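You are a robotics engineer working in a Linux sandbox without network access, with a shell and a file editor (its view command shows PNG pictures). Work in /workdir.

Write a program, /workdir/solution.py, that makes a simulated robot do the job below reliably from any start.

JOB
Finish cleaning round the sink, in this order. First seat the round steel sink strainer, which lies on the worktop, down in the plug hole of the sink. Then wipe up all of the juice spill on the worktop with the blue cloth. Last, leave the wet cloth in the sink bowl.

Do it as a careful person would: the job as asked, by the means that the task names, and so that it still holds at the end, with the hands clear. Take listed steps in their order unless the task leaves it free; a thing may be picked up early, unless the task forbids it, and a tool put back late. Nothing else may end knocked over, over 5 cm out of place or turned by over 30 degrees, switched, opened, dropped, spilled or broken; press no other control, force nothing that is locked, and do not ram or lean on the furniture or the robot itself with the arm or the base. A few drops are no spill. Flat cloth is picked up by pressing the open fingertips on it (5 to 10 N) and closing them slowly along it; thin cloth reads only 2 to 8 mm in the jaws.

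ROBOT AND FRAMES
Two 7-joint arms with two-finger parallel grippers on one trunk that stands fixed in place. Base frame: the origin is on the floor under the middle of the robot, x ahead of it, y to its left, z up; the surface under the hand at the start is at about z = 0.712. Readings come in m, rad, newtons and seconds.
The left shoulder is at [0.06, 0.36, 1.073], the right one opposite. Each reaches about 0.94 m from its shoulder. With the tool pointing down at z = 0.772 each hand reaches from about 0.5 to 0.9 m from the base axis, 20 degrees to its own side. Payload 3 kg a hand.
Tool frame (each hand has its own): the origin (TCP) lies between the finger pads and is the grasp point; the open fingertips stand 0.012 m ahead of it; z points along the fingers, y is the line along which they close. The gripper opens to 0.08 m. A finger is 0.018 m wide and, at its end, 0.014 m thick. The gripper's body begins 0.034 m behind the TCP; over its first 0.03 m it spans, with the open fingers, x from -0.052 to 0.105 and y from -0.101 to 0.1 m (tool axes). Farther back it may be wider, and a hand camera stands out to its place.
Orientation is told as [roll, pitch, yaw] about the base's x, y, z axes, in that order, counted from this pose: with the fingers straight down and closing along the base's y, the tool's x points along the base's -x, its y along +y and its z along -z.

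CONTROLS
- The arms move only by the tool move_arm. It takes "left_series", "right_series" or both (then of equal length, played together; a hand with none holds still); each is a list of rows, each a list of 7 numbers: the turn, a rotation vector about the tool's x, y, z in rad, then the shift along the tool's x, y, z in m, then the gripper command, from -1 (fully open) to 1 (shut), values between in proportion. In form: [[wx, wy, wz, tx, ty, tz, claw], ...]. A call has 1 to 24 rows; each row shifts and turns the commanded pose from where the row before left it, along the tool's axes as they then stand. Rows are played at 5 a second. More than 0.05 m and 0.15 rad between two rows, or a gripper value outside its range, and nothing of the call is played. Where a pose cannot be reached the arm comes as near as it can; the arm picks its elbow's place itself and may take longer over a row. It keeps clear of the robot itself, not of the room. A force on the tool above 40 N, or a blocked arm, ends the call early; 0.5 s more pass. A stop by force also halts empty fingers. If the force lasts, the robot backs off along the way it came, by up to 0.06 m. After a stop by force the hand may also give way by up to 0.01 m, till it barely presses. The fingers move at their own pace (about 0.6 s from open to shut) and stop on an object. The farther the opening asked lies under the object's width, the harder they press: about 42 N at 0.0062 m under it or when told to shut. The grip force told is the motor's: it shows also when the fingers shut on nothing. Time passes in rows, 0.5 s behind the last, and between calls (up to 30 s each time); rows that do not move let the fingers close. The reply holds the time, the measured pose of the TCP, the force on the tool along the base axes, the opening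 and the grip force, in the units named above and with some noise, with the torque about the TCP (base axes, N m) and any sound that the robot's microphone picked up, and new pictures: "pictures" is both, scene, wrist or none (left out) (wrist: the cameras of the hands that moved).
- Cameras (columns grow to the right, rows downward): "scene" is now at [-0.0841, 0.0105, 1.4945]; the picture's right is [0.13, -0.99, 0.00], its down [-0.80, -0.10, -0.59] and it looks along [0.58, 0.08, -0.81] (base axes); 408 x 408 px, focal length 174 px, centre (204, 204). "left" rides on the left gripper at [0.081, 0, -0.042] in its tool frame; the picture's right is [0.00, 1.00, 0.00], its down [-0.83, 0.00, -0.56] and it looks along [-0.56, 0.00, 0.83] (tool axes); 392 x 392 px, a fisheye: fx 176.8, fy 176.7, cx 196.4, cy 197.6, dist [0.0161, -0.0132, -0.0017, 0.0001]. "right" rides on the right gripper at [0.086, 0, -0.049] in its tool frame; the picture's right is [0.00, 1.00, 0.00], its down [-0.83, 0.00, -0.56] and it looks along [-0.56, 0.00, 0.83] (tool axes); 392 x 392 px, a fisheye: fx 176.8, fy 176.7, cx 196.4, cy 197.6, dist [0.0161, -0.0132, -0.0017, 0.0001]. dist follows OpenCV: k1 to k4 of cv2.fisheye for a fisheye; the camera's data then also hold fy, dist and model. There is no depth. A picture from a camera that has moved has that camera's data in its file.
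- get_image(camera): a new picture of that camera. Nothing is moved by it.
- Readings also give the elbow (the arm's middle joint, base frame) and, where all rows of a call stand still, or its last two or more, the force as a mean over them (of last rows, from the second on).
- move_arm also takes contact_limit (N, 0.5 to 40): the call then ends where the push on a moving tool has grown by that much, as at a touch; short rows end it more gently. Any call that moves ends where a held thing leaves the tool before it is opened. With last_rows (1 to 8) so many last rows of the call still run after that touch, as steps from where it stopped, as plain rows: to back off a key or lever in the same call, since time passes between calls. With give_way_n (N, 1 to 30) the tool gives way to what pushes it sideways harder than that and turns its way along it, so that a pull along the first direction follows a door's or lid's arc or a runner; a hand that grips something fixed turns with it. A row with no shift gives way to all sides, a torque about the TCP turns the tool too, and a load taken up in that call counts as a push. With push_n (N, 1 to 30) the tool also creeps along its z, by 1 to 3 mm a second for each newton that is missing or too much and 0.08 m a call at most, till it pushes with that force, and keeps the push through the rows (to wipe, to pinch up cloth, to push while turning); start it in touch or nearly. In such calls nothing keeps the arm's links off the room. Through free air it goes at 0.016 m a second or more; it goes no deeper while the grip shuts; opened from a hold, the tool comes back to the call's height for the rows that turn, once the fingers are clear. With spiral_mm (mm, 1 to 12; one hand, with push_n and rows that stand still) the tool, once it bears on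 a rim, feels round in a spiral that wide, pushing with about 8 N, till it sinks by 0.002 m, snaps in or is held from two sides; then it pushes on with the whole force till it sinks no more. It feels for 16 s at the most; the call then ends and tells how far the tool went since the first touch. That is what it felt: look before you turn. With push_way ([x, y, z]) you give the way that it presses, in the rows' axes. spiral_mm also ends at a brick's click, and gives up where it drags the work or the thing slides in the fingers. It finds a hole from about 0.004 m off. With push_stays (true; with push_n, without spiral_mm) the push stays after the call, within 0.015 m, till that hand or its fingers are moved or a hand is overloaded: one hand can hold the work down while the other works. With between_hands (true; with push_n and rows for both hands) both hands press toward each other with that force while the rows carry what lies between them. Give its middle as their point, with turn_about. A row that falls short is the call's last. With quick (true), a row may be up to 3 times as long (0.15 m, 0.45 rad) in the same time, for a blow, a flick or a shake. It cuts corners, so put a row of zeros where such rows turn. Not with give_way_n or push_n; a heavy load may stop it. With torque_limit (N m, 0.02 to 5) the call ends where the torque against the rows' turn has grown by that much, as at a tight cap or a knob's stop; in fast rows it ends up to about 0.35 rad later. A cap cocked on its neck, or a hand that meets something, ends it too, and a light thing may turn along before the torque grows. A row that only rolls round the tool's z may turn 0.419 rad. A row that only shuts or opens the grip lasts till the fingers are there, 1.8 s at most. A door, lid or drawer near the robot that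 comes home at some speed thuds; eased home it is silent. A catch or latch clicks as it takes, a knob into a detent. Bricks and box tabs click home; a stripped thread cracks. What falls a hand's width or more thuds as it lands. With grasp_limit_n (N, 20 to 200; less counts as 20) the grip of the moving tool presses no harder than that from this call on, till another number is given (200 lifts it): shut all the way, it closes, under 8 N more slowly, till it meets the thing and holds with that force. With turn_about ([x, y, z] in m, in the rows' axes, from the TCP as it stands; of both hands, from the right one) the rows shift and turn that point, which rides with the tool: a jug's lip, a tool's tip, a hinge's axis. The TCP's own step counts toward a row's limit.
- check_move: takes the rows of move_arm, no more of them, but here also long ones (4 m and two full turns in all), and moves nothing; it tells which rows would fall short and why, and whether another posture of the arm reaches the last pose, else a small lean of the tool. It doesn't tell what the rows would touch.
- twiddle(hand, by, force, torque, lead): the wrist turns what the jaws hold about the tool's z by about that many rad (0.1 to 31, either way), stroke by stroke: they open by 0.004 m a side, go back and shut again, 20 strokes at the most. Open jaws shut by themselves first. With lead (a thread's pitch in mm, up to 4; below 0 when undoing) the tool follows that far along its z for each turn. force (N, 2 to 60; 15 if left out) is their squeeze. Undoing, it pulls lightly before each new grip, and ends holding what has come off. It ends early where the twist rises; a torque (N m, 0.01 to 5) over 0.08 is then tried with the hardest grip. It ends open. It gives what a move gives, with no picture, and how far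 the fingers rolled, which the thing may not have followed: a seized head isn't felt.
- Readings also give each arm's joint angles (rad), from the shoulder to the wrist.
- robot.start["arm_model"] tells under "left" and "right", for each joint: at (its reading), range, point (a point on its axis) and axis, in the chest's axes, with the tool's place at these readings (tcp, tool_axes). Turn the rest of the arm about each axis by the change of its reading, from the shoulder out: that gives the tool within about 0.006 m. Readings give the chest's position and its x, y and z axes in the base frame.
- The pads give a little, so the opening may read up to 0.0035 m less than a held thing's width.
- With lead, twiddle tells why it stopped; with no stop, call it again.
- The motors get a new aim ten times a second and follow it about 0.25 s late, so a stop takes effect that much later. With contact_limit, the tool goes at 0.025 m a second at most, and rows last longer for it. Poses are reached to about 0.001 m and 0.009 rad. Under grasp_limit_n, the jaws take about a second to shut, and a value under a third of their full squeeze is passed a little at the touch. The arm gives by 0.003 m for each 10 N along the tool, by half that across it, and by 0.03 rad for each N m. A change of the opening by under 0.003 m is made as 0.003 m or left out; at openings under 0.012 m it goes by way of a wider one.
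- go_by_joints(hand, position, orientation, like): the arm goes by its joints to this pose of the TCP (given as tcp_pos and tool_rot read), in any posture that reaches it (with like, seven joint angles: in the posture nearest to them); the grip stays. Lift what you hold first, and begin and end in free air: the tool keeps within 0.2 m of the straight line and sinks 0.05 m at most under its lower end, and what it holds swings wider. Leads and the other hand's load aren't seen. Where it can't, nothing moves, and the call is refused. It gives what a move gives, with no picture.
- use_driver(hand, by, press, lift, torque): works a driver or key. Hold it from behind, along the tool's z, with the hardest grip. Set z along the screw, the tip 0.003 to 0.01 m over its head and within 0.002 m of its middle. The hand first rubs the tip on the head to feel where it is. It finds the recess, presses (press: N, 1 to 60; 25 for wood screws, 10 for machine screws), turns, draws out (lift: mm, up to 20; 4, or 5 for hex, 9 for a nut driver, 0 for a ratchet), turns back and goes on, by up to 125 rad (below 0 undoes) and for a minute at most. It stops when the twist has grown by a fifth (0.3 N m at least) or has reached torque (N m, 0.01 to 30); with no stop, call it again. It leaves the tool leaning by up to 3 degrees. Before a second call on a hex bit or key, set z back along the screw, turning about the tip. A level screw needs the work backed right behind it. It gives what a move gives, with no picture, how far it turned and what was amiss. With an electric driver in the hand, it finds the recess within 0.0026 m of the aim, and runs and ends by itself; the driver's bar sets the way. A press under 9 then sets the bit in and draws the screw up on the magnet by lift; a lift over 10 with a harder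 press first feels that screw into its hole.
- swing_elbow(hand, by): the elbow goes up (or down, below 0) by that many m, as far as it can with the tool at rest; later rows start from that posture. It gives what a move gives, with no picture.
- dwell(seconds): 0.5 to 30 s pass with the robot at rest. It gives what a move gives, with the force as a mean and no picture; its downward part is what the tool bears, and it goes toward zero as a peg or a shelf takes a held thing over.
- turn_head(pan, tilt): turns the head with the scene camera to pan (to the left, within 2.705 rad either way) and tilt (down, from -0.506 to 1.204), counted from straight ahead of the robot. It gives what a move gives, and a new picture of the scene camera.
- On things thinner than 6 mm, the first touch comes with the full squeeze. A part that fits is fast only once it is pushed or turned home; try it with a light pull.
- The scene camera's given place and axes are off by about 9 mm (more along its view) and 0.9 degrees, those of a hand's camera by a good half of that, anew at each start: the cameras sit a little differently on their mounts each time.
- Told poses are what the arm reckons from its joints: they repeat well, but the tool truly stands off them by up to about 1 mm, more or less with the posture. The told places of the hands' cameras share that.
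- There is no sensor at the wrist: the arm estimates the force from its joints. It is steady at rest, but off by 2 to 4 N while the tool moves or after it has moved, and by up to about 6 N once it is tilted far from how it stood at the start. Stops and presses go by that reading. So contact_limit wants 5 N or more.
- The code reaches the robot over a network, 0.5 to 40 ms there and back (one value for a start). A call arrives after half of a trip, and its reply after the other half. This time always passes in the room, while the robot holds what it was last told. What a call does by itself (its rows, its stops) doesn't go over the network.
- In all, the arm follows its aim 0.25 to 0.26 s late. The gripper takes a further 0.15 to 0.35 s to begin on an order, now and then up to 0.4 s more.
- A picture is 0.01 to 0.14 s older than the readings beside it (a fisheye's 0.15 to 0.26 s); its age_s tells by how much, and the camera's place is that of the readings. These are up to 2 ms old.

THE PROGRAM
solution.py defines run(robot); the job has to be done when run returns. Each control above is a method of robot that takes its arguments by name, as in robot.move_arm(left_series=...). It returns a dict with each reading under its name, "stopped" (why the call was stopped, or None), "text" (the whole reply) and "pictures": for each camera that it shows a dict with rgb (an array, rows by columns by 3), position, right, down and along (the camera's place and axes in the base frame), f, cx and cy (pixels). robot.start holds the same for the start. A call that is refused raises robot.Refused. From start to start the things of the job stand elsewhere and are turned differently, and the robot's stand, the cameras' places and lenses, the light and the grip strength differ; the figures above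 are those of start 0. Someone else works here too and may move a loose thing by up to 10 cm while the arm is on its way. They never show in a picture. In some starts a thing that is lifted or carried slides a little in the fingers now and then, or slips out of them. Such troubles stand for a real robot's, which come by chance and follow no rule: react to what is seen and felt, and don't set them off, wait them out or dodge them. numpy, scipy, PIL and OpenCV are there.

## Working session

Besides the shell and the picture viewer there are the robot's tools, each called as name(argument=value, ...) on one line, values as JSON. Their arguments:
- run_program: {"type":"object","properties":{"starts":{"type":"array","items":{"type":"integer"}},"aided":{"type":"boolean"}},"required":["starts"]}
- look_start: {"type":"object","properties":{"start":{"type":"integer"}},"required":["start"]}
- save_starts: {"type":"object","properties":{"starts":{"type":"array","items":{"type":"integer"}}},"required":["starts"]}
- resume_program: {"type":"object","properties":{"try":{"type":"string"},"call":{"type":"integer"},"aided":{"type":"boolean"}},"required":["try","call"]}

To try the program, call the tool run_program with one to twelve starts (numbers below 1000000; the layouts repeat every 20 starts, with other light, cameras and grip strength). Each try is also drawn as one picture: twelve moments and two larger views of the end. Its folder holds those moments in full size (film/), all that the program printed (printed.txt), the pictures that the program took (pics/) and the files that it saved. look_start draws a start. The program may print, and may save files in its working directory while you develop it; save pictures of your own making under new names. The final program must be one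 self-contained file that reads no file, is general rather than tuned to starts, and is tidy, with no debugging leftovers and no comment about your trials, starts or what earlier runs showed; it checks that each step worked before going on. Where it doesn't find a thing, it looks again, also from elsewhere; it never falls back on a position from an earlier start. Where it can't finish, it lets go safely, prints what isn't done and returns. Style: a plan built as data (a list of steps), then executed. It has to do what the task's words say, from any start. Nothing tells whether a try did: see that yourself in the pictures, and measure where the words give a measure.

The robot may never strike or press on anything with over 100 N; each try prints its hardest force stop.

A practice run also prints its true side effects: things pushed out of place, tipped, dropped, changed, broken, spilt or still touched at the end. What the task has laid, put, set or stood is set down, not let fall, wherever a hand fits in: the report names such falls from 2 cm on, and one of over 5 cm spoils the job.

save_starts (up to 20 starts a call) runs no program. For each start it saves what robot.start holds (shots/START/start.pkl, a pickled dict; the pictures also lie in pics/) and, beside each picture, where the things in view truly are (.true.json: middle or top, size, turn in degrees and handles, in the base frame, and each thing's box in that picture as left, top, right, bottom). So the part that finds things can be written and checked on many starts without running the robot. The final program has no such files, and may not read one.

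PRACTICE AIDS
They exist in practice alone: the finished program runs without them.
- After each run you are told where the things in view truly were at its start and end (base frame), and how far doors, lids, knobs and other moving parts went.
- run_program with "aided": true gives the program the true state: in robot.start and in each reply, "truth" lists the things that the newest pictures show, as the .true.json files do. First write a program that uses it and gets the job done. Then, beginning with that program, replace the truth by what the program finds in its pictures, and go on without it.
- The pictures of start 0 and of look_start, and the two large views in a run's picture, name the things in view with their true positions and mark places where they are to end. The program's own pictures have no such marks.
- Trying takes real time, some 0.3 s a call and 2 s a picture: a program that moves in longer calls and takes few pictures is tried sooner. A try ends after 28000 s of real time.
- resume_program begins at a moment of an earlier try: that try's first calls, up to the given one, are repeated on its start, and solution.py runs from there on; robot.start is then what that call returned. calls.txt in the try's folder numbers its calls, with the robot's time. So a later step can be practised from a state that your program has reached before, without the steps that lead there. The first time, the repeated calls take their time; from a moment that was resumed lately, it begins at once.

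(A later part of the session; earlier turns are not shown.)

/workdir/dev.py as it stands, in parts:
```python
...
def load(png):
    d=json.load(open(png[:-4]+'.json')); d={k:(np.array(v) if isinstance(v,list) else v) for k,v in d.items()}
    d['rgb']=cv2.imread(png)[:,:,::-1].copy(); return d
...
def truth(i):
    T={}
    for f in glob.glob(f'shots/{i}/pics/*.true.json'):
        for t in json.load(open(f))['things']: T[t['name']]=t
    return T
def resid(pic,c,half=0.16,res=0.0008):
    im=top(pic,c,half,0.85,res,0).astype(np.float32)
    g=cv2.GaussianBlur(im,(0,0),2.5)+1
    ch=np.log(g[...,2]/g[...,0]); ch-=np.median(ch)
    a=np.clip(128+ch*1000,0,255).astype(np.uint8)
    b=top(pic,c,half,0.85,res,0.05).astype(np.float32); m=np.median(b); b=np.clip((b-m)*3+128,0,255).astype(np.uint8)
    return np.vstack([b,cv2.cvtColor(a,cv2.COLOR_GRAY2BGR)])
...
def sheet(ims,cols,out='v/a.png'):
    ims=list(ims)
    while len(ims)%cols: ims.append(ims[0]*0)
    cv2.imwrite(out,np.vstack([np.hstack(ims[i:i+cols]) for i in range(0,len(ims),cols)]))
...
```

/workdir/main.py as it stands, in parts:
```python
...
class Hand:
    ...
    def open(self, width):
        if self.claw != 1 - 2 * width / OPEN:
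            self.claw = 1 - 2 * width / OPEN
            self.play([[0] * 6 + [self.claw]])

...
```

run_program(starts=[20,21,22,23])

```text
start 20: the program ran to its end; ended at 176 s after 122 calls; force stops 0; side effects: none; picture: runs/008_start20/film.png
truly, at the start (base frame, m): sink strainer middle [0.505, 0.427, 0.865], turned 92.0 degrees; plug hole top [0.658, -0.15, 0.682], turned -90.0 degrees; blue cloth middle [0.394, -0.003, 0.856], its own corners [[0.345, 0.11, 0.851], [0.347, 0.092, 0.86], [0.361, 0.107, 0.857], [0.359, 0.102, 0.855]], 27% lying open; sink bowl top [0.675, -0.117, 0.712], turned -90.0 degrees; tap spout middle [0.829, -0.318, 1.123], turned to 0.0 degrees (shut 0.0, open 100.0); tap lever middle [0.82, -0.351, 0.944], turned to -0.0 degrees (shut 0.0, open 24.0)
truly, at the end (base frame, m): sink strainer middle [0.657, -0.15, 0.697], turned 63.0 degrees; plug hole top [0.658, -0.15, 0.682], turned -90.0 degrees; blue cloth middle [0.645, -0.053, 0.728], its own corners [[0.61, -0.093, 0.709], [0.546, -0.048, 0.712], [0.609, -0.068, 0.71], [0.622, -0.079, 0.713]], 20% lying open; sink bowl top [0.675, -0.117, 0.712], turned -90.0 degrees
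truly, parts that move: tap spout turns from 0 (shut) to 100 (open) degrees: 0 at the start, 0 to 0 on the way, 0 at the end; tap lever turns from 0 (shut) to 24 (open) degrees: -0 at the start, -0 to -0 on the way, -0 at the end
bring the strainer within the right hand's reach: stopped in row 4 (left hand): the held thing left the tool; the commanded pose is now the measured one
Done: the strainer is seated, the spill is wiped up and the cloth lies in the bowl.

start 21: the program ran to its end; ended at 156 s after 100 calls; force stops 0; side effects: none; picture: runs/008_start21/film.png
truly, at the start (base frame, m): sink strainer middle [0.645, 0.323, 0.865], turned 83.0 degrees; plug hole top [0.658, -0.2, 0.682], turned -90.0 degrees; blue cloth middle [0.394, -0.053, 0.856], its own corners [[0.345, 0.06, 0.851], [0.347, 0.042, 0.86], [0.361, 0.057, 0.857], [0.359, 0.052, 0.855]], 27% lying open; sink bowl top [0.676, -0.167, 0.712], turned -90.0 degrees; tissue middle [0.942, 0.221, 0.955], its own corners [[0.916, 0.289, 0.929], [0.945, 0.183, 0.927], [0.934, 0.166, 1.025], [0.955, 0.286, 0.972]], 24% lying open; tissue box lid middle [0.942, 0.218, 0.954], turned -90.0 degrees; tissue box middle [0.942, 0.218, 0.903], turned -90.0 degrees; tap spout middle [0.829, -0.368, 1.123], turned to 0.0 degrees (shut 0.0, open 100.0); tap lever middle [0.82, -0.401, 0.944], turned to -0.0 degrees (shut 0.0, open 24.0)
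truly, at the end (base frame, m): sink strainer middle [0.657, -0.2, 0.697], turned 50.0 degrees; plug hole top [0.658, -0.2, 0.682], turned -90.0 degrees; blue cloth middle [0.64, -0.105, 0.729], its own corners [[0.61, -0.149, 0.709], [0.542, -0.092, 0.712], [0.61, -0.128, 0.71], [0.622, -0.135, 0.712]], 19% lying open; sink bowl top [0.676, -0.167, 0.712], turned -90.0 degrees; sponge middle [0.705, 0.845, 0.866]; tap lever middle [0.82, -0.401, 0.944], turned to -0.0 degrees (shut 0.0, open 24.0); tap spout middle [0.829, -0.368, 1.123], turned to 0.0 degrees (shut 0.0, open 100.0)
truly, parts that move: tap spout turns from 0 (shut) to 100 (open) degrees: 0 at the start, 0 to 0 on the way, 0 at the end; tap lever turns from 0 (shut) to 24 (open) degrees: -0 at the start, -0 to -0 on the way, -0 at the end
Done: the strainer is seated, the spill is wiped up and the cloth lies in the bowl.

start 22: the program ran to its end; ended at 169 s after 114 calls; force stops 0; side effects: none; picture: runs/008_start22/film.png
truly, at the start (base frame, m): sink strainer middle [0.648, 0.333, 0.865], turned -109.0 degrees; plug hole top [0.658, -0.15, 0.682], turned -90.0 degrees; blue cloth middle [0.394, -0.003, 0.856], its own corners [[0.345, 0.11, 0.851], [0.347, 0.092, 0.86], [0.361, 0.107, 0.857], [0.359, 0.102, 0.855]], 27% lying open; sink bowl top [0.675, -0.117, 0.712], turned -90.0 degrees; tap spout middle [0.829, -0.318, 1.123], turned to 0.0 degrees (shut 0.0, open 100.0); tap lever middle [0.82, -0.351, 0.944], turned to -0.0 degrees (shut 0.0, open 24.0); tissue middle [0.942, 0.271, 0.955], its own corners [[0.916, 0.339, 0.929], [0.945, 0.233, 0.927], [0.934, 0.216, 1.025], [0.955, 0.336, 0.972]], 24% lying open; tissue box lid middle [0.942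, 0.268, 0.954], turned -91.0 degrees; tissue box middle [0.942, 0.268, 0.903], turned -91.0 degrees
truly, at the end (base frame, m): sink strainer middle [0.655, -0.148, 0.697], turned -143.0 degrees; plug hole top [0.658, -0.15, 0.682], turned -90.0 degrees; blue cloth middle [0.646, -0.052, 0.729], its own corners [[0.599, -0.095, 0.709], [0.575, -0.065, 0.711], [0.602, -0.077, 0.711], [0.607, -0.082, 0.712]], 15% lying open; sink bowl top [0.675, -0.117, 0.712], turned -90.0 degrees
truly, parts that move: tap spout turns from 0 (shut) to 100 (open) degrees: 0 at the start, 0 to 0 on the way, 0 at the end; tap lever turns from 0 (shut) to 24 (open) degrees: -0 at the start, -0 to -0 on the way, -0 at the end
bring the strainer within the right hand's reach: the strainer has moved
Done: the strainer is seated, the spill is wiped up and the cloth lies in the bowl.

start 23: the program ran to its end; ended at 156 s after 103 calls; force stops 0; side effects: none; picture: runs/008_start23/film.png
truly, at the start (base frame, m): sink strainer middle [0.464, 0.576, 0.865], turned 86.0 degrees; plug hole top [0.658, -0.2, 0.682], turned -90.0 degrees; blue cloth middle [0.394, -0.053, 0.856], its own corners [[0.345, 0.06, 0.851], [0.347, 0.042, 0.86], [0.361, 0.057, 0.857], [0.359, 0.052, 0.855]], 27% lying open; sink bowl top [0.675, -0.167, 0.712], turned -90.0 degrees; tap spout middle [0.829, -0.368, 1.123], turned to 0.0 degrees (shut 0.0, open 100.0); tap lever middle [0.82, -0.401, 0.944], turned to -0.0 degrees (shut 0.0, open 24.0)
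truly, at the end (base frame, m): sink strainer middle [0.658, -0.2, 0.697], turned 70.0 degrees; plug hole top [0.658, -0.2, 0.682], turned -90.0 degrees; blue cloth middle [0.635, -0.101, 0.73], its own corners [[0.612, -0.146, 0.709], [0.537, -0.081, 0.712], [0.608, -0.127, 0.71], [0.621, -0.134, 0.712]], 18% lying open; sink bowl top [0.675, -0.167, 0.712], turned -90.0 degrees; sponge middle [0.705, 0.845, 0.866]; tap spout middle [0.829, -0.368, 1.123], turned to 0.0 degrees (shut 0.0, open 100.0); tap lever middle [0.82, -0.401, 0.944], turned to -0.0 degrees (shut 0.0, open 24.0)
truly, parts that move: tap spout turns from 0 (shut) to 100 (open) degrees: 0 at the start, 0 to 0 on the way, 0 at the end; tap lever turns from 0 (shut) to 24 (open) degrees: -0 at the start, -0 to -0 on the way, -0 at the end
Done: the strainer is seated, the spill is wiped up and the cloth lies in the bowl.
```

View /workdir/runs/008_start20/film.png

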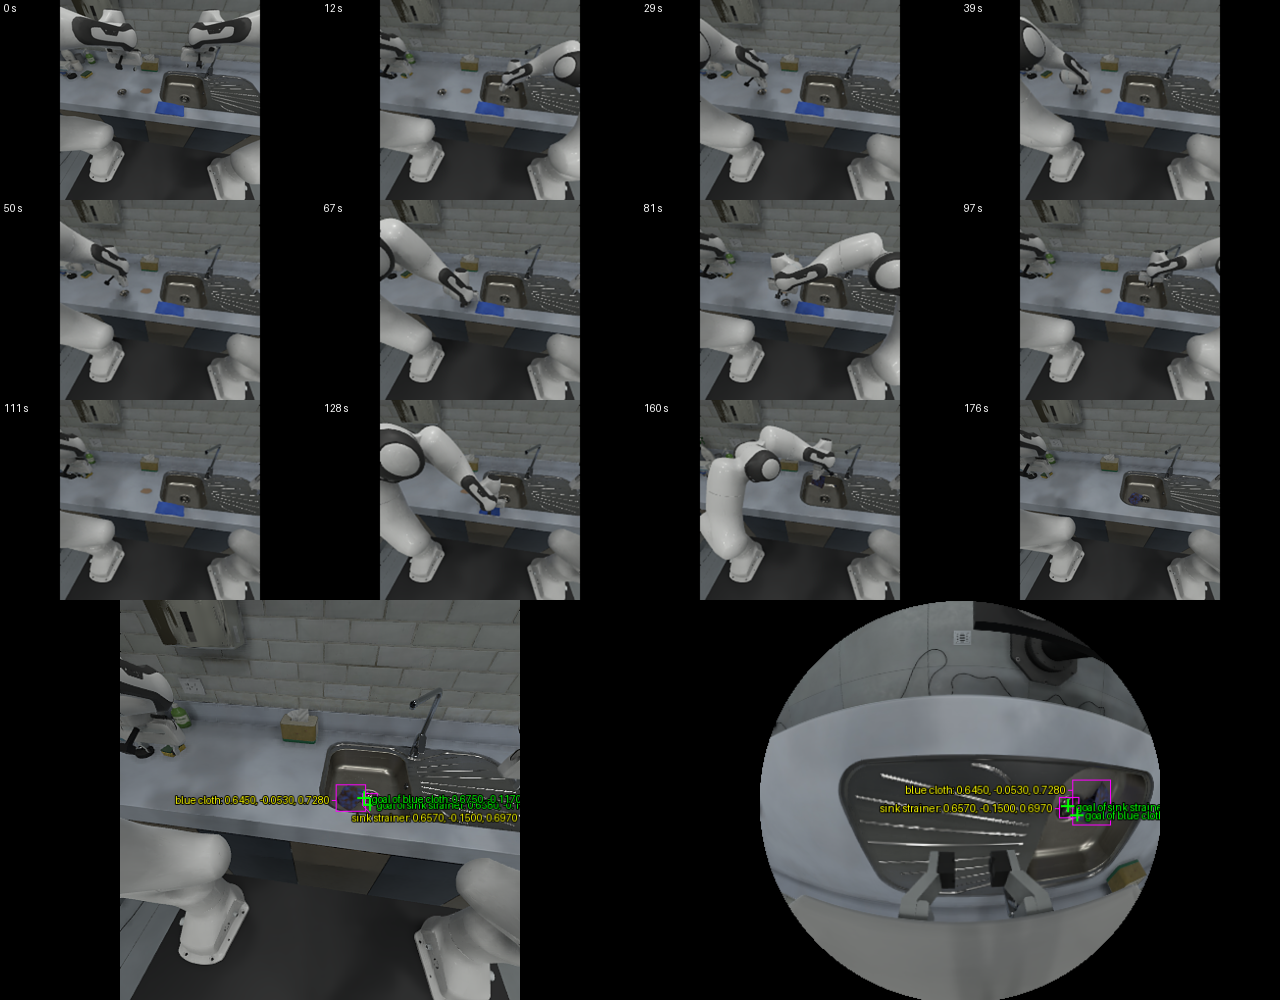

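```bash
cd /workdir && cut -c1-200 runs/008_start20/log.txt; ls runs/008_start20 runs/008_start20/film
```

```text
== find the plug hole
t 2.4 l 9 [0.4191 0.62   1.0794] yaw -0.00 F [ 0.6 -1.   0.1] open 0.0801  
t 3.5 r 3 [ 0.5194 -0.2     1.0497] yaw -0.00 F [ 0.7 -0.2  1.1] open 0.0801  
   look 0 [0. 0. 0.]
t 6.2 r 5 [ 0.6555 -0.1477  0.9693] yaw -0.60 F [-0.5  0.1 -0.5] open 0.0801  
t 7.5 r 4 [ 0.6564 -0.1472  0.8451] yaw -0.59 F [ 0.   2.4 -0.4] open 0.0801  
   look 1 [0. 0. 0.]
   fit_ring ([ 0.656 -0.148] 0.6820) -> ([ 0.6585 -0.1434  0.709 ] 0.0524)
t 11.7 r 11 [ 0.6587 -0.1433  0.8445] yaw 0.80 F [ 0.6  0.6 -1.6] open 0.0801  
   look 2 [0. 0. 0.]
   fit_ring ([ 0.6585 -0.1434  0.709 ] 0.6820) -> ([ 0.6522 -0.1478  0.709 ] 0.0522)
   measure ([ 0.656 -0.148] 0.6820 0.8450 0.1000) -> [ 0.6581 -0.1495  0.682 ]
== find the spill
t 14.6 r 4 [ 0.6585 -0.1448  0.9692] yaw 0.80 F [ 0.4 -0.7 -0.9] open 0.0801  
t 17.5 r 12 [ 0.4204 -0.5191  1.0818] yaw -0.01 F [ 2.2 -0.2 -3.2] open 0.0801  
t 20.8 l 10 [0.5682 0.2718 1.1005] yaw 0.00 F [-1.  -0.7  0.7] open 0.0801  
   look 3 [0. 0. 0.]
== find the strainer
t 23.6 l 2 [0.5685 0.2701 1.0606] yaw 0.00 F [ 0.6 -0.6  0.4] open 0.0801  
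   look 4 [0. 0. 0.]
   match_slots ([0.5061 0.4185] 0.8500) -> (0.5383 [0.5061 0.4185 0.85  ])
   match_slots ([0.5681 0.2305] 0.8500) -> (0.1084 [0.5761 0.2305 0.85  ])
   match_slots ([0.5341 0.0705] 0.8500) -> (0.1393 [0.5241 0.0825 0.85  ])
   match_slots ([ 0.5461 -0.0195] 0.7120) -> (0.1762 [ 0.5581 -0.0075  0.712 ])
== bring the strainer within the right hand's reach
t 26.4 l 1 [0.5685 0.2701 1.0606] yaw 0.00 F [ 0.8 -0.7  0.4] open 0.0278  
t 27.9 l 5 [0.5056 0.4187 0.9687] yaw -0.62 F [ 0.7 -0.8  0. ] open 0.0278  
t 28.6 l 1 [0.5055 0.4177 0.9456] yaw -0.61 F [ 0.  -0.1  0.7] open 0.0278  
   look 5 [0. 0. 0.]
   fit_ring ([0.5061 0.4185 0.85  ] 0.8500) -> ([0.5054 0.427  0.874 ] 0.0367)
t 32.6 l 11 [0.5061 0.427  0.944 ] yaw 0.78 F [ 0.  -0.3 -1.3] open 0.0278  
   look 6 [0. 0. 0.]
   fit_ring ([0.5054 0.427  0.874 ] 0.8500) -> ([0.5059 0.4273 0.874 ] 0.0367)
   measure ([0.5061 0.4185 0.85  ] 0.8500 0.9450 0.0783) -> [0.5058 0.4277 0.85  ]
t 35.5 l 6 [0.5058 0.4272 0.9258] yaw 0.07 F [ 0.7  0.  -0.2] open 0.0278  
   look 7 [ 0.0053  0.0004 -0.0077]
   fit_ring ([0.5058 0.4277 0.85  ] 0.8500) -> ([0.5036 0.4274 0.874 ] 0.0393)
t 37.4 l 1 [0.5051 0.4285 0.9021] yaw 0.08 F [-0.2  0.3  0.2] open 0.0278  
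t 39.1 l 6 [0.5064 0.4278 0.8815] yaw 0.08 F [-0.1  0.1  1.1] open 0.0278 {'contact_limit': 6} 
t 40.3 l 1 [0.5064 0.4278 0.8817] yaw 0.08 F [0.1 0.5 1.3] open 0.0138  
t 41.0 l 1 [0.5062 0.428  0.8985] yaw 0.08 F [-1.2 -0.9 -1.8] open 0.0138  
t 42.4 l 9 [0.4692 0.3271 0.8995] yaw 0.08 F [ 0.   0.1 -0.3] open 0.0  STOP stopped in row 4 (left hand): the held thing left the tool; the commanded pose i
!! Setback('stopped in row 4 (left hand): the held thing left the tool; the commanded pose is now the measured one')
t 43.5 l 1 [0.4691 0.3272 0.8994] yaw 0.08 F [-0.3  0.1 -0.4] open 0.0099  
t 44.6 l 3 [0.4687 0.3273 0.9495] yaw 0.08 F [ 0.4  1.1 -1.3] open 0.0099  
== find the strainer
t 45.4 l 1 [0.4695 0.3275 0.9703] yaw 0.08 F [ 0.  -0.1 -1.2] open 0.0099  
t 46.5 l 3 [0.5184 0.327  1.0598] yaw 0.00 F [-0.1 -0.4 -0.2] open 0.0099  
   look 8 [ 0.0053  0.0004 -0.0077]
   match_slots ([0.4932 0.3991] 0.8500) -> (0.5352 [0.4912 0.3971 0.85  ])
   match_slots ([0.5612 0.2331] 0.8500) -> (0.0920 [0.5512 0.2331 0.85  ])
   match_slots ([0.4172 0.0811] 0.8500) -> (0.1429 [0.4232 0.0711 0.85  ])
== bring the strainer within the right hand's reach
t 48.7 l 1 [0.5182 0.3269 1.0597] yaw 0.00 F [-0.8 -0.4  0.1] open 0.0281  
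t 50.4 l 6 [0.4915 0.3968 0.97  ] yaw -0.65 F [-0.4 -0.3 -0.1] open 0.0281  
t 51.2 l 1 [0.491  0.3968 0.9454] yaw -0.65 F [-0.3 -0.7  0.5] open 0.0281  
   look 9 [ 0.0053  0.0004 -0.0077]
   fit_ring ([0.4912 0.3971 0.85  ] 0.8500) -> ([0.4937 0.4008 0.874 ] 0.0399)
t 55.1 l 11 [0.4944 0.4008 0.9451] yaw 0.76 F [ 0.1 -0.7 -0.3] open 0.0281  
   look 10 [ 0.0053  0.0004 -0.0077]
   fit_ring ([0.4937 0.4008 0.874 ] 0.8500) -> ([0.4957 0.4008 0.874 ] 0.0390)
   measure ([0.4912 0.3971 0.85  ] 0.8500 0.9450 0.0515) -> [0.4946 0.4036 0.85  ]
t 58.0 l 6 [0.494  0.4035 0.9244] yaw 0.05 F [-0.1 -0.2  0. ] open 0.0281  
   look 11 [ 0.0043  0.0032 -0.0062]
   fit_ring ([0.4946 0.4036 0.85  ] 0.8500) -> ([0.4931 0.4033 0.874 ] 0.0387)
t 59.9 l 1 [0.4948 0.4034 0.9027] yaw 0.05 F [-0.5  0.9 -0.1] open 0.0281  
t 61.7 l 6 [0.4951 0.4039 0.8823] yaw 0.05 F [ 0.  -0.1  1.5] open 0.0281 {'contact_limit': 6} 
t 62.8 l 1 [0.4951 0.404  0.8824] yaw 0.05 F [0.2 0.4 1.8] open 0.014  
t 63.5 l 1 [0.4946 0.4039 0.9   ] yaw 0.05 F [ 0.  -1.  -1.2] open 0.014  
t 65.7 l 8 [0.4178 0.1921 0.9   ] yaw 0.05 F [ 0.5  1.4 -0.5] open 0.014  
t 67.5 l 7 [0.4189 0.1928 0.8823] yaw 0.05 F [ 0.  -0.5  2.1] open 0.014 {'contact_limit': 6} STOP stopped in row 7 (left hand): the force on the tool changed by as much as was as
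t 68.6 l 1 [0.4189 0.1928 0.8823] yaw 0.05 F [ 0.1 -0.6  1.8] open 0.0221  
t 69.8 l 3 [0.4182 0.1931 0.9421] yaw 0.05 F [ 0.1 -0.2 -1.2] open 0.0221  
   look 12 [ 0.0043  0.0032 -0.0062]
   fit_ring ([0.4181 0.1925] 0.8500) -> ([0.419  0.1967 0.874 ] 0.0387)
== seat the strainer in the plug hole
t 71.7 l 1 [0.4189 0.193  0.9706] yaw 0.05 F [ 0.1 -0.5 -0.7] open 0.0221  
t 74.6 l 12 [0.4198 0.6206 1.0791] yaw 0.00 F [-0.6  0.3 -0.7] open 0.0221  
t 75.9 r 1 [ 0.4207 -0.5185  1.082 ] yaw -0.00 F [ 0.2  1.4 -2. ] open 0.0281  
t 80.6 r 19 [0.4181 0.1968 0.9697] yaw -0.10 F [ 2.9 -1.8 -0.4] open 0.0281  
t 81.3 r 1 [0.4191 0.1959 0.946 ] yaw -0.10 F [ 1.6 -0.6 -0.8] open 0.0281  
   look 13 [ 0.002  -0.0055 -0.0113]
   fit_ring ([0.419  0.1967 0.85  ] 0.8500) -> ([0.4224 0.1949 0.874 ] 0.0386)
t 85.4 r 11 [0.4228 0.1955 0.9445] yaw 1.29 F [ 1.4 -0.3 -1.9] open 0.0281  
   look 14 [ 0.002  -0.0055 -0.0113]
   fit_ring ([0.4224 0.1949 0.874 ] 0.8500) -> ([0.4192 0.1969 0.874 ] 0.0388)
   measure ([0.419  0.1967 0.85  ] 0.8500 0.9450 0.5988) -> [0.4199 0.1937 0.85  ]
t 88.3 r 6 [0.4197 0.1936 0.9239] yaw 0.60 F [-0.3  0.4 -2.1] open 0.0281  
   look 15 [ 0.0054 -0.007  -0.0123]
   fit_ring ([0.4199 0.1937 0.85  ] 0.8500) -> ([0.4178 0.1926 0.874 ] 0.0393)
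t 90.2 r 1 [0.4198 0.1936 0.9026] yaw 0.59 F [ 0.6  0.5 -1.4] open 0.0281  
t 92.0 r 6 [0.4198 0.194  0.8824] yaw 0.59 F [ 1.1  0.7 -0.3] open 0.0281 {'contact_limit': 6} 
t 93.1 r 1 [0.4198 0.1941 0.8824] yaw 0.59 F [1.5 0.4 0.3] open 0.0138  
t 94.0 r 2 [0.4195 0.1933 0.9119] yaw 0.60 F [ 3.   0.  -1.7] open 0.0138  
t 97.4 r 14 [ 0.658  -0.1489  0.9121] yaw 0.00 F [ 2.8 -2.  -1.2] open 0.0138  
t 99.1 r 6 [ 0.6583 -0.1491  0.7494] yaw 0.00 F [ 1.4  1.1 -3.1] open 0.0138  
t 101.8 r 11 [ 0.6586 -0.1505  0.7141] yaw 0.00 F [ 1.4  0.7 -0.9] open 0.0138 {'contact_limit': 6} STOP stopped in row 11 (right hand): the force on the tool changed by as much as was 
t 103.0 r 1 [ 0.6586 -0.1504  0.7141] yaw 0.00 F [ 1.6  0.8 -1.2] open 0.0218  
t 104.3 r 4 [ 0.6591 -0.1498  0.7722] yaw 0.00 F [ 1.4 -0.9 -2.2] open 0.0218  
t 105.2 r 2 [ 0.6577 -0.1489  0.8441] yaw -0.01 F [ 3.4 -0.2 -2.4] open 0.0218  
   look 16 [ 0.0054 -0.007  -0.0123]
   match_slots ([ 0.6581 -0.1495  0.682 ] 0.6820 0.0160) -> (0.7696 [ 0.6561 -0.1515  0.682 ])
== pick up the cloth
t 107.8 r 4 [ 0.6577 -0.1487  0.9707] yaw -0.01 F [ 0.3  0.3 -0.6] open 0.0218  
t 110.7 r 12 [ 0.4206 -0.5205  1.0803] yaw 0.00 F [ 0.1 -0.2 -1.3] open 0.0218  
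t 112.3 l 1 [0.4201 0.6198 1.0796] yaw 0.00 F [0.5 0.3 0. ] open 0.0801  
t 115.8 l 15 [0.457  0.0496 1.0603] yaw 0.00 F [-0.8  1.5  0. ] open 0.0801  
   look 17 [ 0.0043  0.0032 -0.0062]
   sight_cloth ([0.4081 0.0505]) -> ([ 3.943e-01 -1.000e-04] -0.0281)
t 118.2 l 4 [3.939e-01 1.000e-04 9.700e-01] yaw -0.03 F [ 0.4  0.8 -0.4] open 0.0801  
   look 18 [ 0.0043  0.0032 -0.0062]
   sight_cloth ([ 3.943e-01 -1.000e-04]) -> ([0.3956 0.0024] -0.0611)
t 120.3 l 2 [ 0.3939 -0.001   0.8958] yaw -0.03 F [ 0.5 -0.5 -0.2] open 0.0801  
t 122.5 l 11 [ 3.948e-01 -1.000e-04  8.709e-01] yaw -0.03 F [-0.8  0.8  2.6] open 0.0801 {'contact_limit': 6} STOP stopped in row 9 (left hand): the force on the tool changed by as much as was as
t 128.0 l 18 [ 3.951e-01 -7.000e-04  8.709e-01] yaw -0.04 F [0.8 0.  6.8] open 0.0122 {'push_n': 7} 
t 129.3 l 4 [ 3.942e-01 -1.000e-04  9.722e-01] yaw -0.03 F [ 0.2 -0.4 -1.2] open 0.0112  
== wipe up the spill
   strokes () -> ((0.4601 0.2285) (0.4801 0.2285) (0.6681 0.2285) (0.6681 0.2785) (0.4801 0.2785) (0.4801 0.1785))
t 131.4 l 8 [0.4606 0.2285 0.9757] yaw -0.01 F [ 0.2 -0.9 -0.7] open 0.0112  
t 132.5 l 3 [0.4601 0.2285 0.898 ] yaw -0.01 F [-0.3 -0.5  0.2] open 0.0112  
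t 134.6 l 10 [0.461  0.2286 0.8784] yaw -0.01 F [0.4 0.6 2.6] open 0.0114 {'contact_limit': 6} STOP stopped in row 8 (left hand): the force on the tool changed by as much as was as
t 150.0 l 69 [0.4822 0.2284 0.8748] yaw -0.00 F [ 4.7 -0.3  6.7] open 0.0114 {'push_n': 5} 
t 151.3 l 4 [0.4799 0.2281 0.9723] yaw -0.00 F [-0.3  0.8 -1.1] open 0.0112  
t 153.1 l 6 [0.6039 0.3272 1.0406] yaw -0.00 F [-0.6 -0.6 -1.4] open 0.0112  
   look 19 [ 0.0043  0.0032 -0.0062]
t 156.1 l 7 [0.6033 0.1468 1.0402] yaw -0.00 F [-0.3  0.6  0. ] open 0.0112  
   look 20 [ 0.0043  0.0032 -0.0062]
   juice_left (arr(1405, 2)) -> None
== leave the cloth in the bowl
t 159.5 l 9 [ 0.638  -0.0495  0.9847] yaw 1.14 F [-0.7  0.5 -1.3] open 0.0109  
t 161.6 l 7 [ 0.6387 -0.0499  0.7746] yaw 1.15 F [-0.2  0.6 -1.4] open 0.0109  
t 163.7 l 8 [ 0.6387 -0.0495  0.7451] yaw 1.15 F [-0.5 -0.2  1.5] open 0.0109 {'contact_limit': 6} 
t 165.4 l 1 [ 0.6379 -0.0489  0.7446] yaw 1.15 F [ 0.  -0.5 -0.4] open 0.0801  
t 168.0 l 10 [ 0.6368 -0.0492  0.9696] yaw 1.15 F [ 0.4  0.4 -0.3] open 0.0801  
t 170.3 l 9 [ 0.6379 -0.0503  1.0006] yaw -0.00 F [-0.4  0.1 -0.1] open 0.0801  
   look 21 [ 0.0043  0.0032 -0.0062]
== take the hands clear
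t 176.3 l 18 [0.4218 0.6199 1.0825] yaw -0.00 F [-0.7 -0.7 -0.5] open 0.0801  
runs/008_start20:
calls.txt
data.pkl
film
film.png
log.txt
pics
printed.txt
solution.py

runs/008_start20/film:
00_0s.png
01_12s.png
02_29s.png
03_39s.png
04_50s.png
05_67s.png
06_81s.png
07_97s.png
08_111s.png
09_128s.png
10_160s.png
11_176s.png
```

```bash
cd /workdir && cat > chk.py <<'E'
import sys,pickle,numpy as np,cv2,dev
ims=[]
for d in sys.argv[1:]:
    D=pickle.load(open(d+'/data.pkl','rb'))
    s=[e for e in D if e['step']=='find the spill'][-1]
    W=[e for e in D if e['step']=='wipe up the spill'][-2:]
    c=(W[0]['p'][:2]+W[1]['p'][:2])/2-(0.03,0.01)
    col=[dev.resid(e['pic'],c,0.15,0.001) for e in [s]+W]
    ims.append(np.hstack(col))
dev.sheet(ims,2)
E
python3 chk.py runs/008_start2[0-3]
```

```text
(no output)
```

View /workdir/v/a.png

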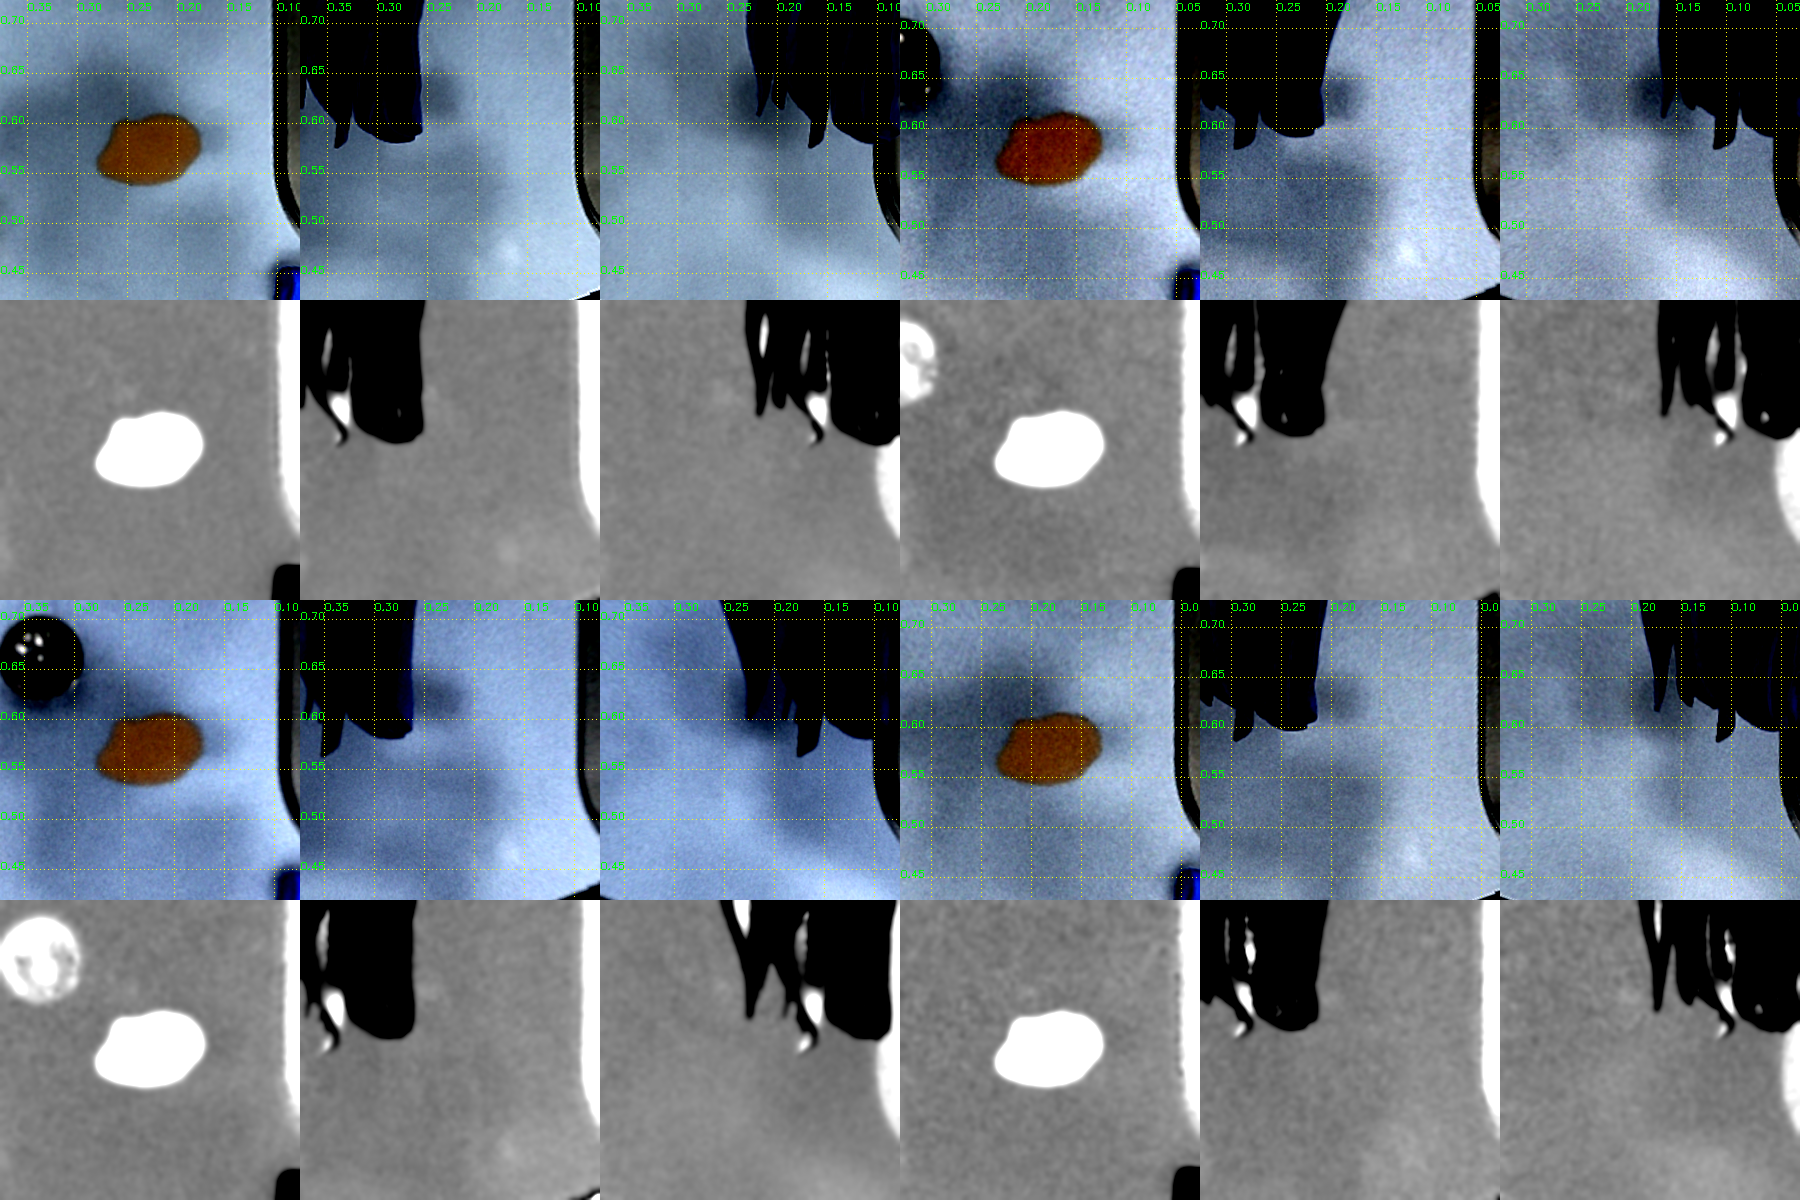

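```bash
cd /workdir && python3 -c "
import dev,numpy as np
for i in range(20):
    T=dev.truth(i); h=T.get('plug hole'); s=T.get('sink strainer'); c=T.get('blue cloth')
    print(i, h and h.get('top'), s and s.get('middle'), c and c.get('middle'))
"
```

```text
0 [0.658, -0.15, 0.682] None None
1 [0.658, -0.2, 0.682] None None
2 [0.658, -0.15, 0.682] None None
3 [0.658, -0.2, 0.682] None None
4 [0.658, -0.2, 0.682] None None
5 [0.658, -0.2, 0.682] None None
6 [0.608, -0.25, 0.682] None None
7 [0.658, -0.15, 0.682] None None
8 [0.658, -0.2, 0.682] None None
9 [0.608, -0.15, 0.682] None None
10 [0.658, -0.15, 0.682] None None
11 [0.658, -0.15, 0.682] None None
12 [0.658, -0.15, 0.682] None None
13 [0.608, -0.25, 0.682] None None
14 [0.658, -0.2, 0.682] None None
15 [0.608, -0.25, 0.682] None None
16 [0.658, -0.2, 0.682] None None
17 [0.608, -0.15, 0.682] None None
18 [0.708, -0.15, 0.682] None None
19 [0.658, -0.15, 0.682] None None
```

run_program(starts=[24,25,26,27,28,29,30,31])

```text
start 24: the program ran to its end; ended at 157 s after 100 calls; force stops 0; side effects: none; picture: runs/009_start24/film.png
truly, at the start (base frame, m): sink strainer middle [0.552, 0.369, 0.865], turned -153.0 degrees; plug hole top [0.658, -0.2, 0.682], turned -90.0 degrees; blue cloth middle [0.394, -0.053, 0.856], its own corners [[0.345, 0.06, 0.851], [0.347, 0.042, 0.86], [0.361, 0.057, 0.857], [0.359, 0.052, 0.855]], 27% lying open; sink bowl top [0.676, -0.167, 0.712], turned -90.0 degrees; tap spout middle [0.829, -0.368, 1.123], turned to 0.0 degrees (shut 0.0, open 100.0); tap lever middle [0.82, -0.401, 0.944], turned to -0.0 degrees (shut 0.0, open 24.0)
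truly, at the end (base frame, m): sink strainer middle [0.656, -0.199, 0.697], turned 179.0 degrees; plug hole top [0.658, -0.2, 0.682], turned -90.0 degrees; blue cloth middle [0.652, -0.103, 0.729], its own corners [[0.614, -0.142, 0.71], [0.606, -0.135, 0.712], [0.608, -0.123, 0.71], [0.628, -0.132, 0.711]], 14% lying open; sink bowl top [0.676, -0.167, 0.712], turned -90.0 degrees; sponge middle [0.705, 0.845, 0.866]; tap spout middle [0.829, -0.368, 1.123], turned to 0.0 degrees (shut 0.0, open 100.0); tap lever middle [0.82, -0.401, 0.944], turned to -0.0 degrees (shut 0.0, open 24.0)
truly, parts that move: tap spout turns from 0 (shut) to 100 (open) degrees: 0 at the start, 0 to 0 on the way, 0 at the end; tap lever turns from 0 (shut) to 24 (open) degrees: -0 at the start, -0 to -0 on the way, -0 at the end
Done: the strainer is seated, the spill is wiped up and the cloth lies in the bowl.

start 25: the program ran to its end; ended at 154 s after 100 calls; force stops 0; side effects: none; picture: runs/009_start25/film.png
truly, at the start (base frame, m): sink strainer middle [0.485, 0.324, 0.865], turned -124.0 degrees; plug hole top [0.658, -0.2, 0.682], turned -90.0 degrees; blue cloth middle [0.394, -0.053, 0.856], its own corners [[0.345, 0.06, 0.851], [0.347, 0.042, 0.86], [0.361, 0.057, 0.857], [0.359, 0.052, 0.855]], 27% lying open; sink bowl top [0.676, -0.167, 0.712], turned -90.0 degrees; tap spout middle [0.829, -0.368, 1.123], turned to 0.0 degrees (shut 0.0, open 100.0); tissue middle [0.942, 0.221, 0.955], its own corners [[0.916, 0.289, 0.929], [0.945, 0.183, 0.927], [0.934, 0.166, 1.025], [0.955, 0.286, 0.972]], 24% lying open; tissue box lid middle [0.942, 0.218, 0.954], turned -90.0 degrees; tissue box middle [0.942, 0.218, 0.903], turned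 -90.0 degrees; tap lever middle [0.82, -0.401, 0.944], turned to -0.0 degrees (shut 0.0, open 24.0)
truly, at the end (base frame, m): sink strainer middle [0.656, -0.198, 0.697], turned -157.0 degrees; plug hole top [0.658, -0.2, 0.682], turned -90.0 degrees; blue cloth middle [0.653, -0.105, 0.728], its own corners [[0.608, -0.144, 0.709], [0.566, -0.108, 0.714], [0.567, -0.094, 0.712], [0.622, -0.136, 0.712]], 19% lying open; sink bowl top [0.676, -0.167, 0.712], turned -90.0 degrees; sponge middle [0.705, 0.845, 0.866]; tap spout middle [0.829, -0.368, 1.123], turned to 0.0 degrees (shut 0.0, open 100.0); tap lever middle [0.82, -0.401, 0.944], turned to -0.0 degrees (shut 0.0, open 24.0)
truly, parts that move: tap spout turns from 0 (shut) to 100 (open) degrees: 0 at the start, 0 to 0 on the way, 0 at the end; tap lever turns from 0 (shut) to 24 (open) degrees: -0 at the start, -0 to -0 on the way, -0 at the end
Done: the strainer is seated, the spill is wiped up and the cloth lies in the bowl.

start 26: the program ran to its end; ended at 131 s after 77 calls; force stops 0; side effects: none; picture: runs/009_start26/film.png
truly, at the start (base frame, m): sink strainer middle [0.378, 0.178, 0.865], turned 116.0 degrees; plug hole top [0.608, -0.25, 0.682], turned -90.0 degrees; blue cloth middle [0.344, -0.103, 0.856], its own corners [[0.295, 0.01, 0.851], [0.297, -0.008, 0.86], [0.311, 0.007, 0.857], [0.309, 0.002, 0.855]], 27% lying open; sink bowl top [0.626, -0.217, 0.712], turned -90.0 degrees; tap spout middle [0.779, -0.418, 1.123], turned to 0.0 degrees (shut 0.0, open 100.0); tissue middle [0.892, 0.171, 0.955], its own corners [[0.866, 0.239, 0.929], [0.895, 0.133, 0.927], [0.884, 0.116, 1.025], [0.905, 0.236, 0.972]], 24% lying open; tissue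 box lid middle [0.892, 0.168, 0.954], turned -90.0 degrees; tissue box middle [0.892, 0.168, 0.903], turned -90.0 degrees; tap lever middle [0.77, -0.451, 0.944], turned to -0.0 degrees (shut 0.0, open 24.0)
truly, at the end (base frame, m): sink strainer middle [0.608, -0.251, 0.697], turned 79.0 degrees; plug hole top [0.608, -0.25, 0.682], turned -90.0 degrees; blue cloth middle [0.59, -0.149, 0.728], its own corners [[0.563, -0.197, 0.71], [0.488, -0.14, 0.712], [0.565, -0.171, 0.71], [0.574, -0.179, 0.712]], 20% lying open; sink bowl top [0.626, -0.217, 0.712], turned -90.0 degrees; sponge middle [0.655, 0.795, 0.866]; tap spout middle [0.779, -0.418, 1.123], turned to 0.0 degrees (shut 0.0, open 100.0); tap lever middle [0.77, -0.451, 0.944], turned to -0.0 degrees (shut 0.0, open 24.0); sink plug middle [0.61, 0.93, 0.873], turned -90.0 degrees
truly, parts that move: tap spout turns from 0 (shut) to 100 (open) degrees: 0 at the start, 0 to 0 on the way, 0 at the end; tap lever turns from 0 (shut) to 24 (open) degrees: -0 at the start, -0 to -0 on the way, -0 at the end
Done: the strainer is seated, the spill is wiped up and the cloth lies in the bowl.

start 27: the program ran to its end; ended at 151 s after 100 calls; force stops 0; side effects: none; picture: runs/009_start27/film.png
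truly, at the start (base frame, m): sink strainer middle [0.52, 0.378, 0.865], turned 8.0 degrees; plug hole top [0.658, -0.15, 0.682], turned -90.0 degrees; blue cloth middle [0.394, -0.003, 0.856], its own corners [[0.345, 0.11, 0.851], [0.347, 0.092, 0.86], [0.361, 0.107, 0.857], [0.359, 0.102, 0.855]], 27% lying open; sink bowl top [0.675, -0.117, 0.712], turned -90.0 degrees; tap spout middle [0.829, -0.318, 1.123], turned to 0.0 degrees (shut 0.0, open 100.0); tap lever middle [0.82, -0.351, 0.944], turned to -0.0 degrees (shut 0.0, open 24.0)
truly, at the end (base frame, m): sink strainer middle [0.656, -0.15, 0.697], turned -27.0 degrees; plug hole top [0.658, -0.15, 0.682], turned -90.0 degrees; blue cloth middle [0.636, -0.048, 0.729], its own corners [[0.613, -0.095, 0.71], [0.538, -0.033, 0.712], [0.614, -0.073, 0.71], [0.624, -0.079, 0.712]], 19% lying open; sink bowl top [0.675, -0.117, 0.712], turned -90.0 degrees
truly, parts that move: tap spout turns from 0 (shut) to 100 (open) degrees: 0 at the start, 0 to 0 on the way, 0 at the end; tap lever turns from 0 (shut) to 24 (open) degrees: -0 at the start, -0 to -0 on the way, -0 at the end
Done: the strainer is seated, the spill is wiped up and the cloth lies in the bowl.

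start 28: the program ran to its end; ended at 157 s after 103 calls; force stops 0; side effects: none; picture: runs/009_start28/film.png
truly, at the start (base frame, m): sink strainer middle [0.463, 0.462, 0.865], turned -16.0 degrees; plug hole top [0.658, -0.2, 0.682], turned -90.0 degrees; blue cloth middle [0.394, -0.053, 0.856], its own corners [[0.345, 0.06, 0.851], [0.347, 0.042, 0.86], [0.361, 0.057, 0.857], [0.359, 0.052, 0.855]], 27% lying open; sink bowl top [0.676, -0.167, 0.712], turned -90.0 degrees; tap spout middle [0.829, -0.368, 1.123], turned to 0.0 degrees (shut 0.0, open 100.0); tap lever middle [0.82, -0.401, 0.944], turned to -0.0 degrees (shut 0.0, open 24.0)
truly, at the end (base frame, m): sink strainer middle [0.658, -0.199, 0.697], turned -49.0 degrees; plug hole top [0.658, -0.2, 0.682], turned -90.0 degrees; blue cloth middle [0.639, -0.098, 0.728], its own corners [[0.612, -0.143, 0.71], [0.537, -0.08, 0.712], [0.611, -0.126, 0.71], [0.625, -0.134, 0.712]], 19% lying open; sink bowl top [0.676, -0.167, 0.712], turned -90.0 degrees; sponge middle [0.705, 0.845, 0.866]; tap spout middle [0.829, -0.368, 1.123], turned to 0.0 degrees (shut 0.0, open 100.0); tap lever middle [0.82, -0.401, 0.944], turned to -0.0 degrees (shut 0.0, open 24.0)
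truly, parts that move: tap spout turns from 0 (shut) to 100 (open) degrees: 0 at the start, 0 to 0 on the way, 0 at the end; tap lever turns from 0 (shut) to 24 (open) degrees: -0 at the start, -0 to -0 on the way, -0 at the end
Done: the strainer is seated, the spill is wiped up and the cloth lies in the bowl.

start 29: the program ran to its end; ended at 150 s after 100 calls; force stops 0; side effects: none; picture: runs/009_start29/film.png
truly, at the start (base frame, m): sink strainer middle [0.354, 0.307, 0.865], turned 174.0 degrees; plug hole top [0.608, -0.15, 0.682], turned -90.0 degrees; blue cloth middle [0.344, -0.003, 0.856], its own corners [[0.295, 0.11, 0.851], [0.297, 0.092, 0.86], [0.311, 0.107, 0.857], [0.309, 0.102, 0.855]], 27% lying open; sink bowl top [0.625, -0.117, 0.712], turned -90.0 degrees; tap spout middle [0.779, -0.318, 1.123], turned to 0.0 degrees (shut 0.0, open 100.0); tap lever middle [0.77, -0.351, 0.944], turned to -0.0 degrees (shut 0.0, open 24.0); tissue middle [0.892, 0.271, 0.955], its own corners [[0.866, 0.339, 0.929], [0.895, 0.233, 0.927], [0.884, 0.216, 1.025], [0.905, 0.336, 0.972]], 24% lying open; tissue box lid middle [0.892, 0.268, 0.954], turned -91.0 degrees; tissue box middle [0.892, 0.268, 0.903], turned -91.0 degrees
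truly, at the end (base frame, m): sink strainer middle [0.608, -0.152, 0.697], turned 138.0 degrees; plug hole top [0.608, -0.15, 0.682], turned -90.0 degrees; blue cloth middle [0.592, -0.053, 0.728], its own corners [[0.56, -0.095, 0.709], [0.495, -0.023, 0.712], [0.555, -0.075, 0.712], [0.574, -0.089, 0.711]], 19% lying open; sink bowl top [0.625, -0.117, 0.712], turned -90.0 degrees; tap lever middle [0.77, -0.351, 0.944], turned to -0.0 degrees (shut 0.0, open 24.0); tap spout middle [0.779, -0.318, 1.123], turned to 0.0 degrees (shut 0.0, open 100.0); sponge middle [0.655, 0.895, 0.866]
truly, parts that move: tap spout turns from 0 (shut) to 100 (open) degrees: 0 at the start, 0 to 0 on the way, 0 at the end; tap lever turns from 0 (shut) to 24 (open) degrees: -0 at the start, -0 to -0 on the way, -0 at the end
Done: the strainer is seated, the spill is wiped up and the cloth lies in the bowl.

start 30: the program ran to its end; ended at 131 s after 77 calls; force stops 0; side effects: none; picture: runs/009_start30/film.png
truly, at the start (base frame, m): sink strainer middle [0.375, 0.278, 0.865], turned -23.0 degrees; plug hole top [0.658, -0.15, 0.682], turned -90.0 degrees; blue cloth middle [0.394, -0.003, 0.856], its own corners [[0.345, 0.11, 0.851], [0.347, 0.092, 0.86], [0.361, 0.107, 0.857], [0.359, 0.102, 0.855]], 27% lying open; sink bowl top [0.675, -0.117, 0.712], turned -90.0 degrees; tap spout middle [0.829, -0.318, 1.123], turned to 0.0 degrees (shut 0.0, open 100.0); tap lever middle [0.82, -0.351, 0.944], turned to -0.0 degrees (shut 0.0, open 24.0); tissue box lid middle [0.942, 0.268, 0.954], turned -91.0 degrees; tissue middle [0.942, 0.271, 0.955], its own corners [[0.916, 0.339, 0.929], [0.945, 0.233, 0.927], [0.934, 0.216, 1.025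], [0.955, 0.336, 0.972]], 24% lying open
truly, at the end (base frame, m): sink strainer middle [0.656, -0.149, 0.697], turned -66.0 degrees; plug hole top [0.658, -0.15, 0.682], turned -90.0 degrees; blue cloth middle [0.637, -0.051, 0.727], its own corners [[0.606, -0.092, 0.709], [0.56, -0.065, 0.711], [0.609, -0.077, 0.71], [0.619, -0.085, 0.712]], 19% lying open; sink bowl top [0.675, -0.117, 0.712], turned -90.0 degrees; sponge middle [0.705, 0.895, 0.866]
truly, parts that move: tap spout turns from 0 (shut) to 100 (open) degrees: 0 at the start, 0 to 0 on the way, 0 at the end; tap lever turns from 0 (shut) to 24 (open) degrees: -0 at the start, -0 to -0 on the way, -0 at the end
Done: the strainer is seated, the spill is wiped up and the cloth lies in the bowl.

start 31: the program ran to its end; ended at 155 s after 103 calls; force stops 0; side effects: none; picture: runs/009_start31/film.png
truly, at the start (base frame, m): sink strainer middle [0.459, 0.553, 0.865], turned -33.0 degrees; plug hole top [0.658, -0.15, 0.682], turned -90.0 degrees; blue cloth middle [0.394, -0.003, 0.856], its own corners [[0.345, 0.11, 0.851], [0.347, 0.092, 0.86], [0.361, 0.107, 0.857], [0.359, 0.102, 0.855]], 27% lying open; sink bowl top [0.675, -0.117, 0.712], turned -90.0 degrees; tap spout middle [0.829, -0.318, 1.123], turned to 0.0 degrees (shut 0.0, open 100.0); tap lever middle [0.82, -0.351, 0.944], turned to -0.0 degrees (shut 0.0, open 24.0)
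truly, at the end (base frame, m): sink strainer middle [0.657, -0.149, 0.697], turned -67.0 degrees; plug hole top [0.658, -0.15, 0.682], turned -90.0 degrees; blue cloth middle [0.64, -0.051, 0.729], its own corners [[0.609, -0.095, 0.711], [0.565, -0.053, 0.712], [0.605, -0.07, 0.713], [0.617, -0.08, 0.712]], 16% lying open; sink bowl top [0.675, -0.117, 0.712], turned -90.0 degrees; sponge middle [0.705, 0.895, 0.866]
truly, parts that move: tap spout turns from 0 (shut) to 100 (open) degrees: 0 at the start, 0 to 0 on the way, 0 at the end; tap lever turns from 0 (shut) to 24 (open) degrees: -0 at the start, -0 to -0 on the way, -0 at the end
Done: the strainer is seated, the spill is wiped up and the cloth lies in the bowl.
```

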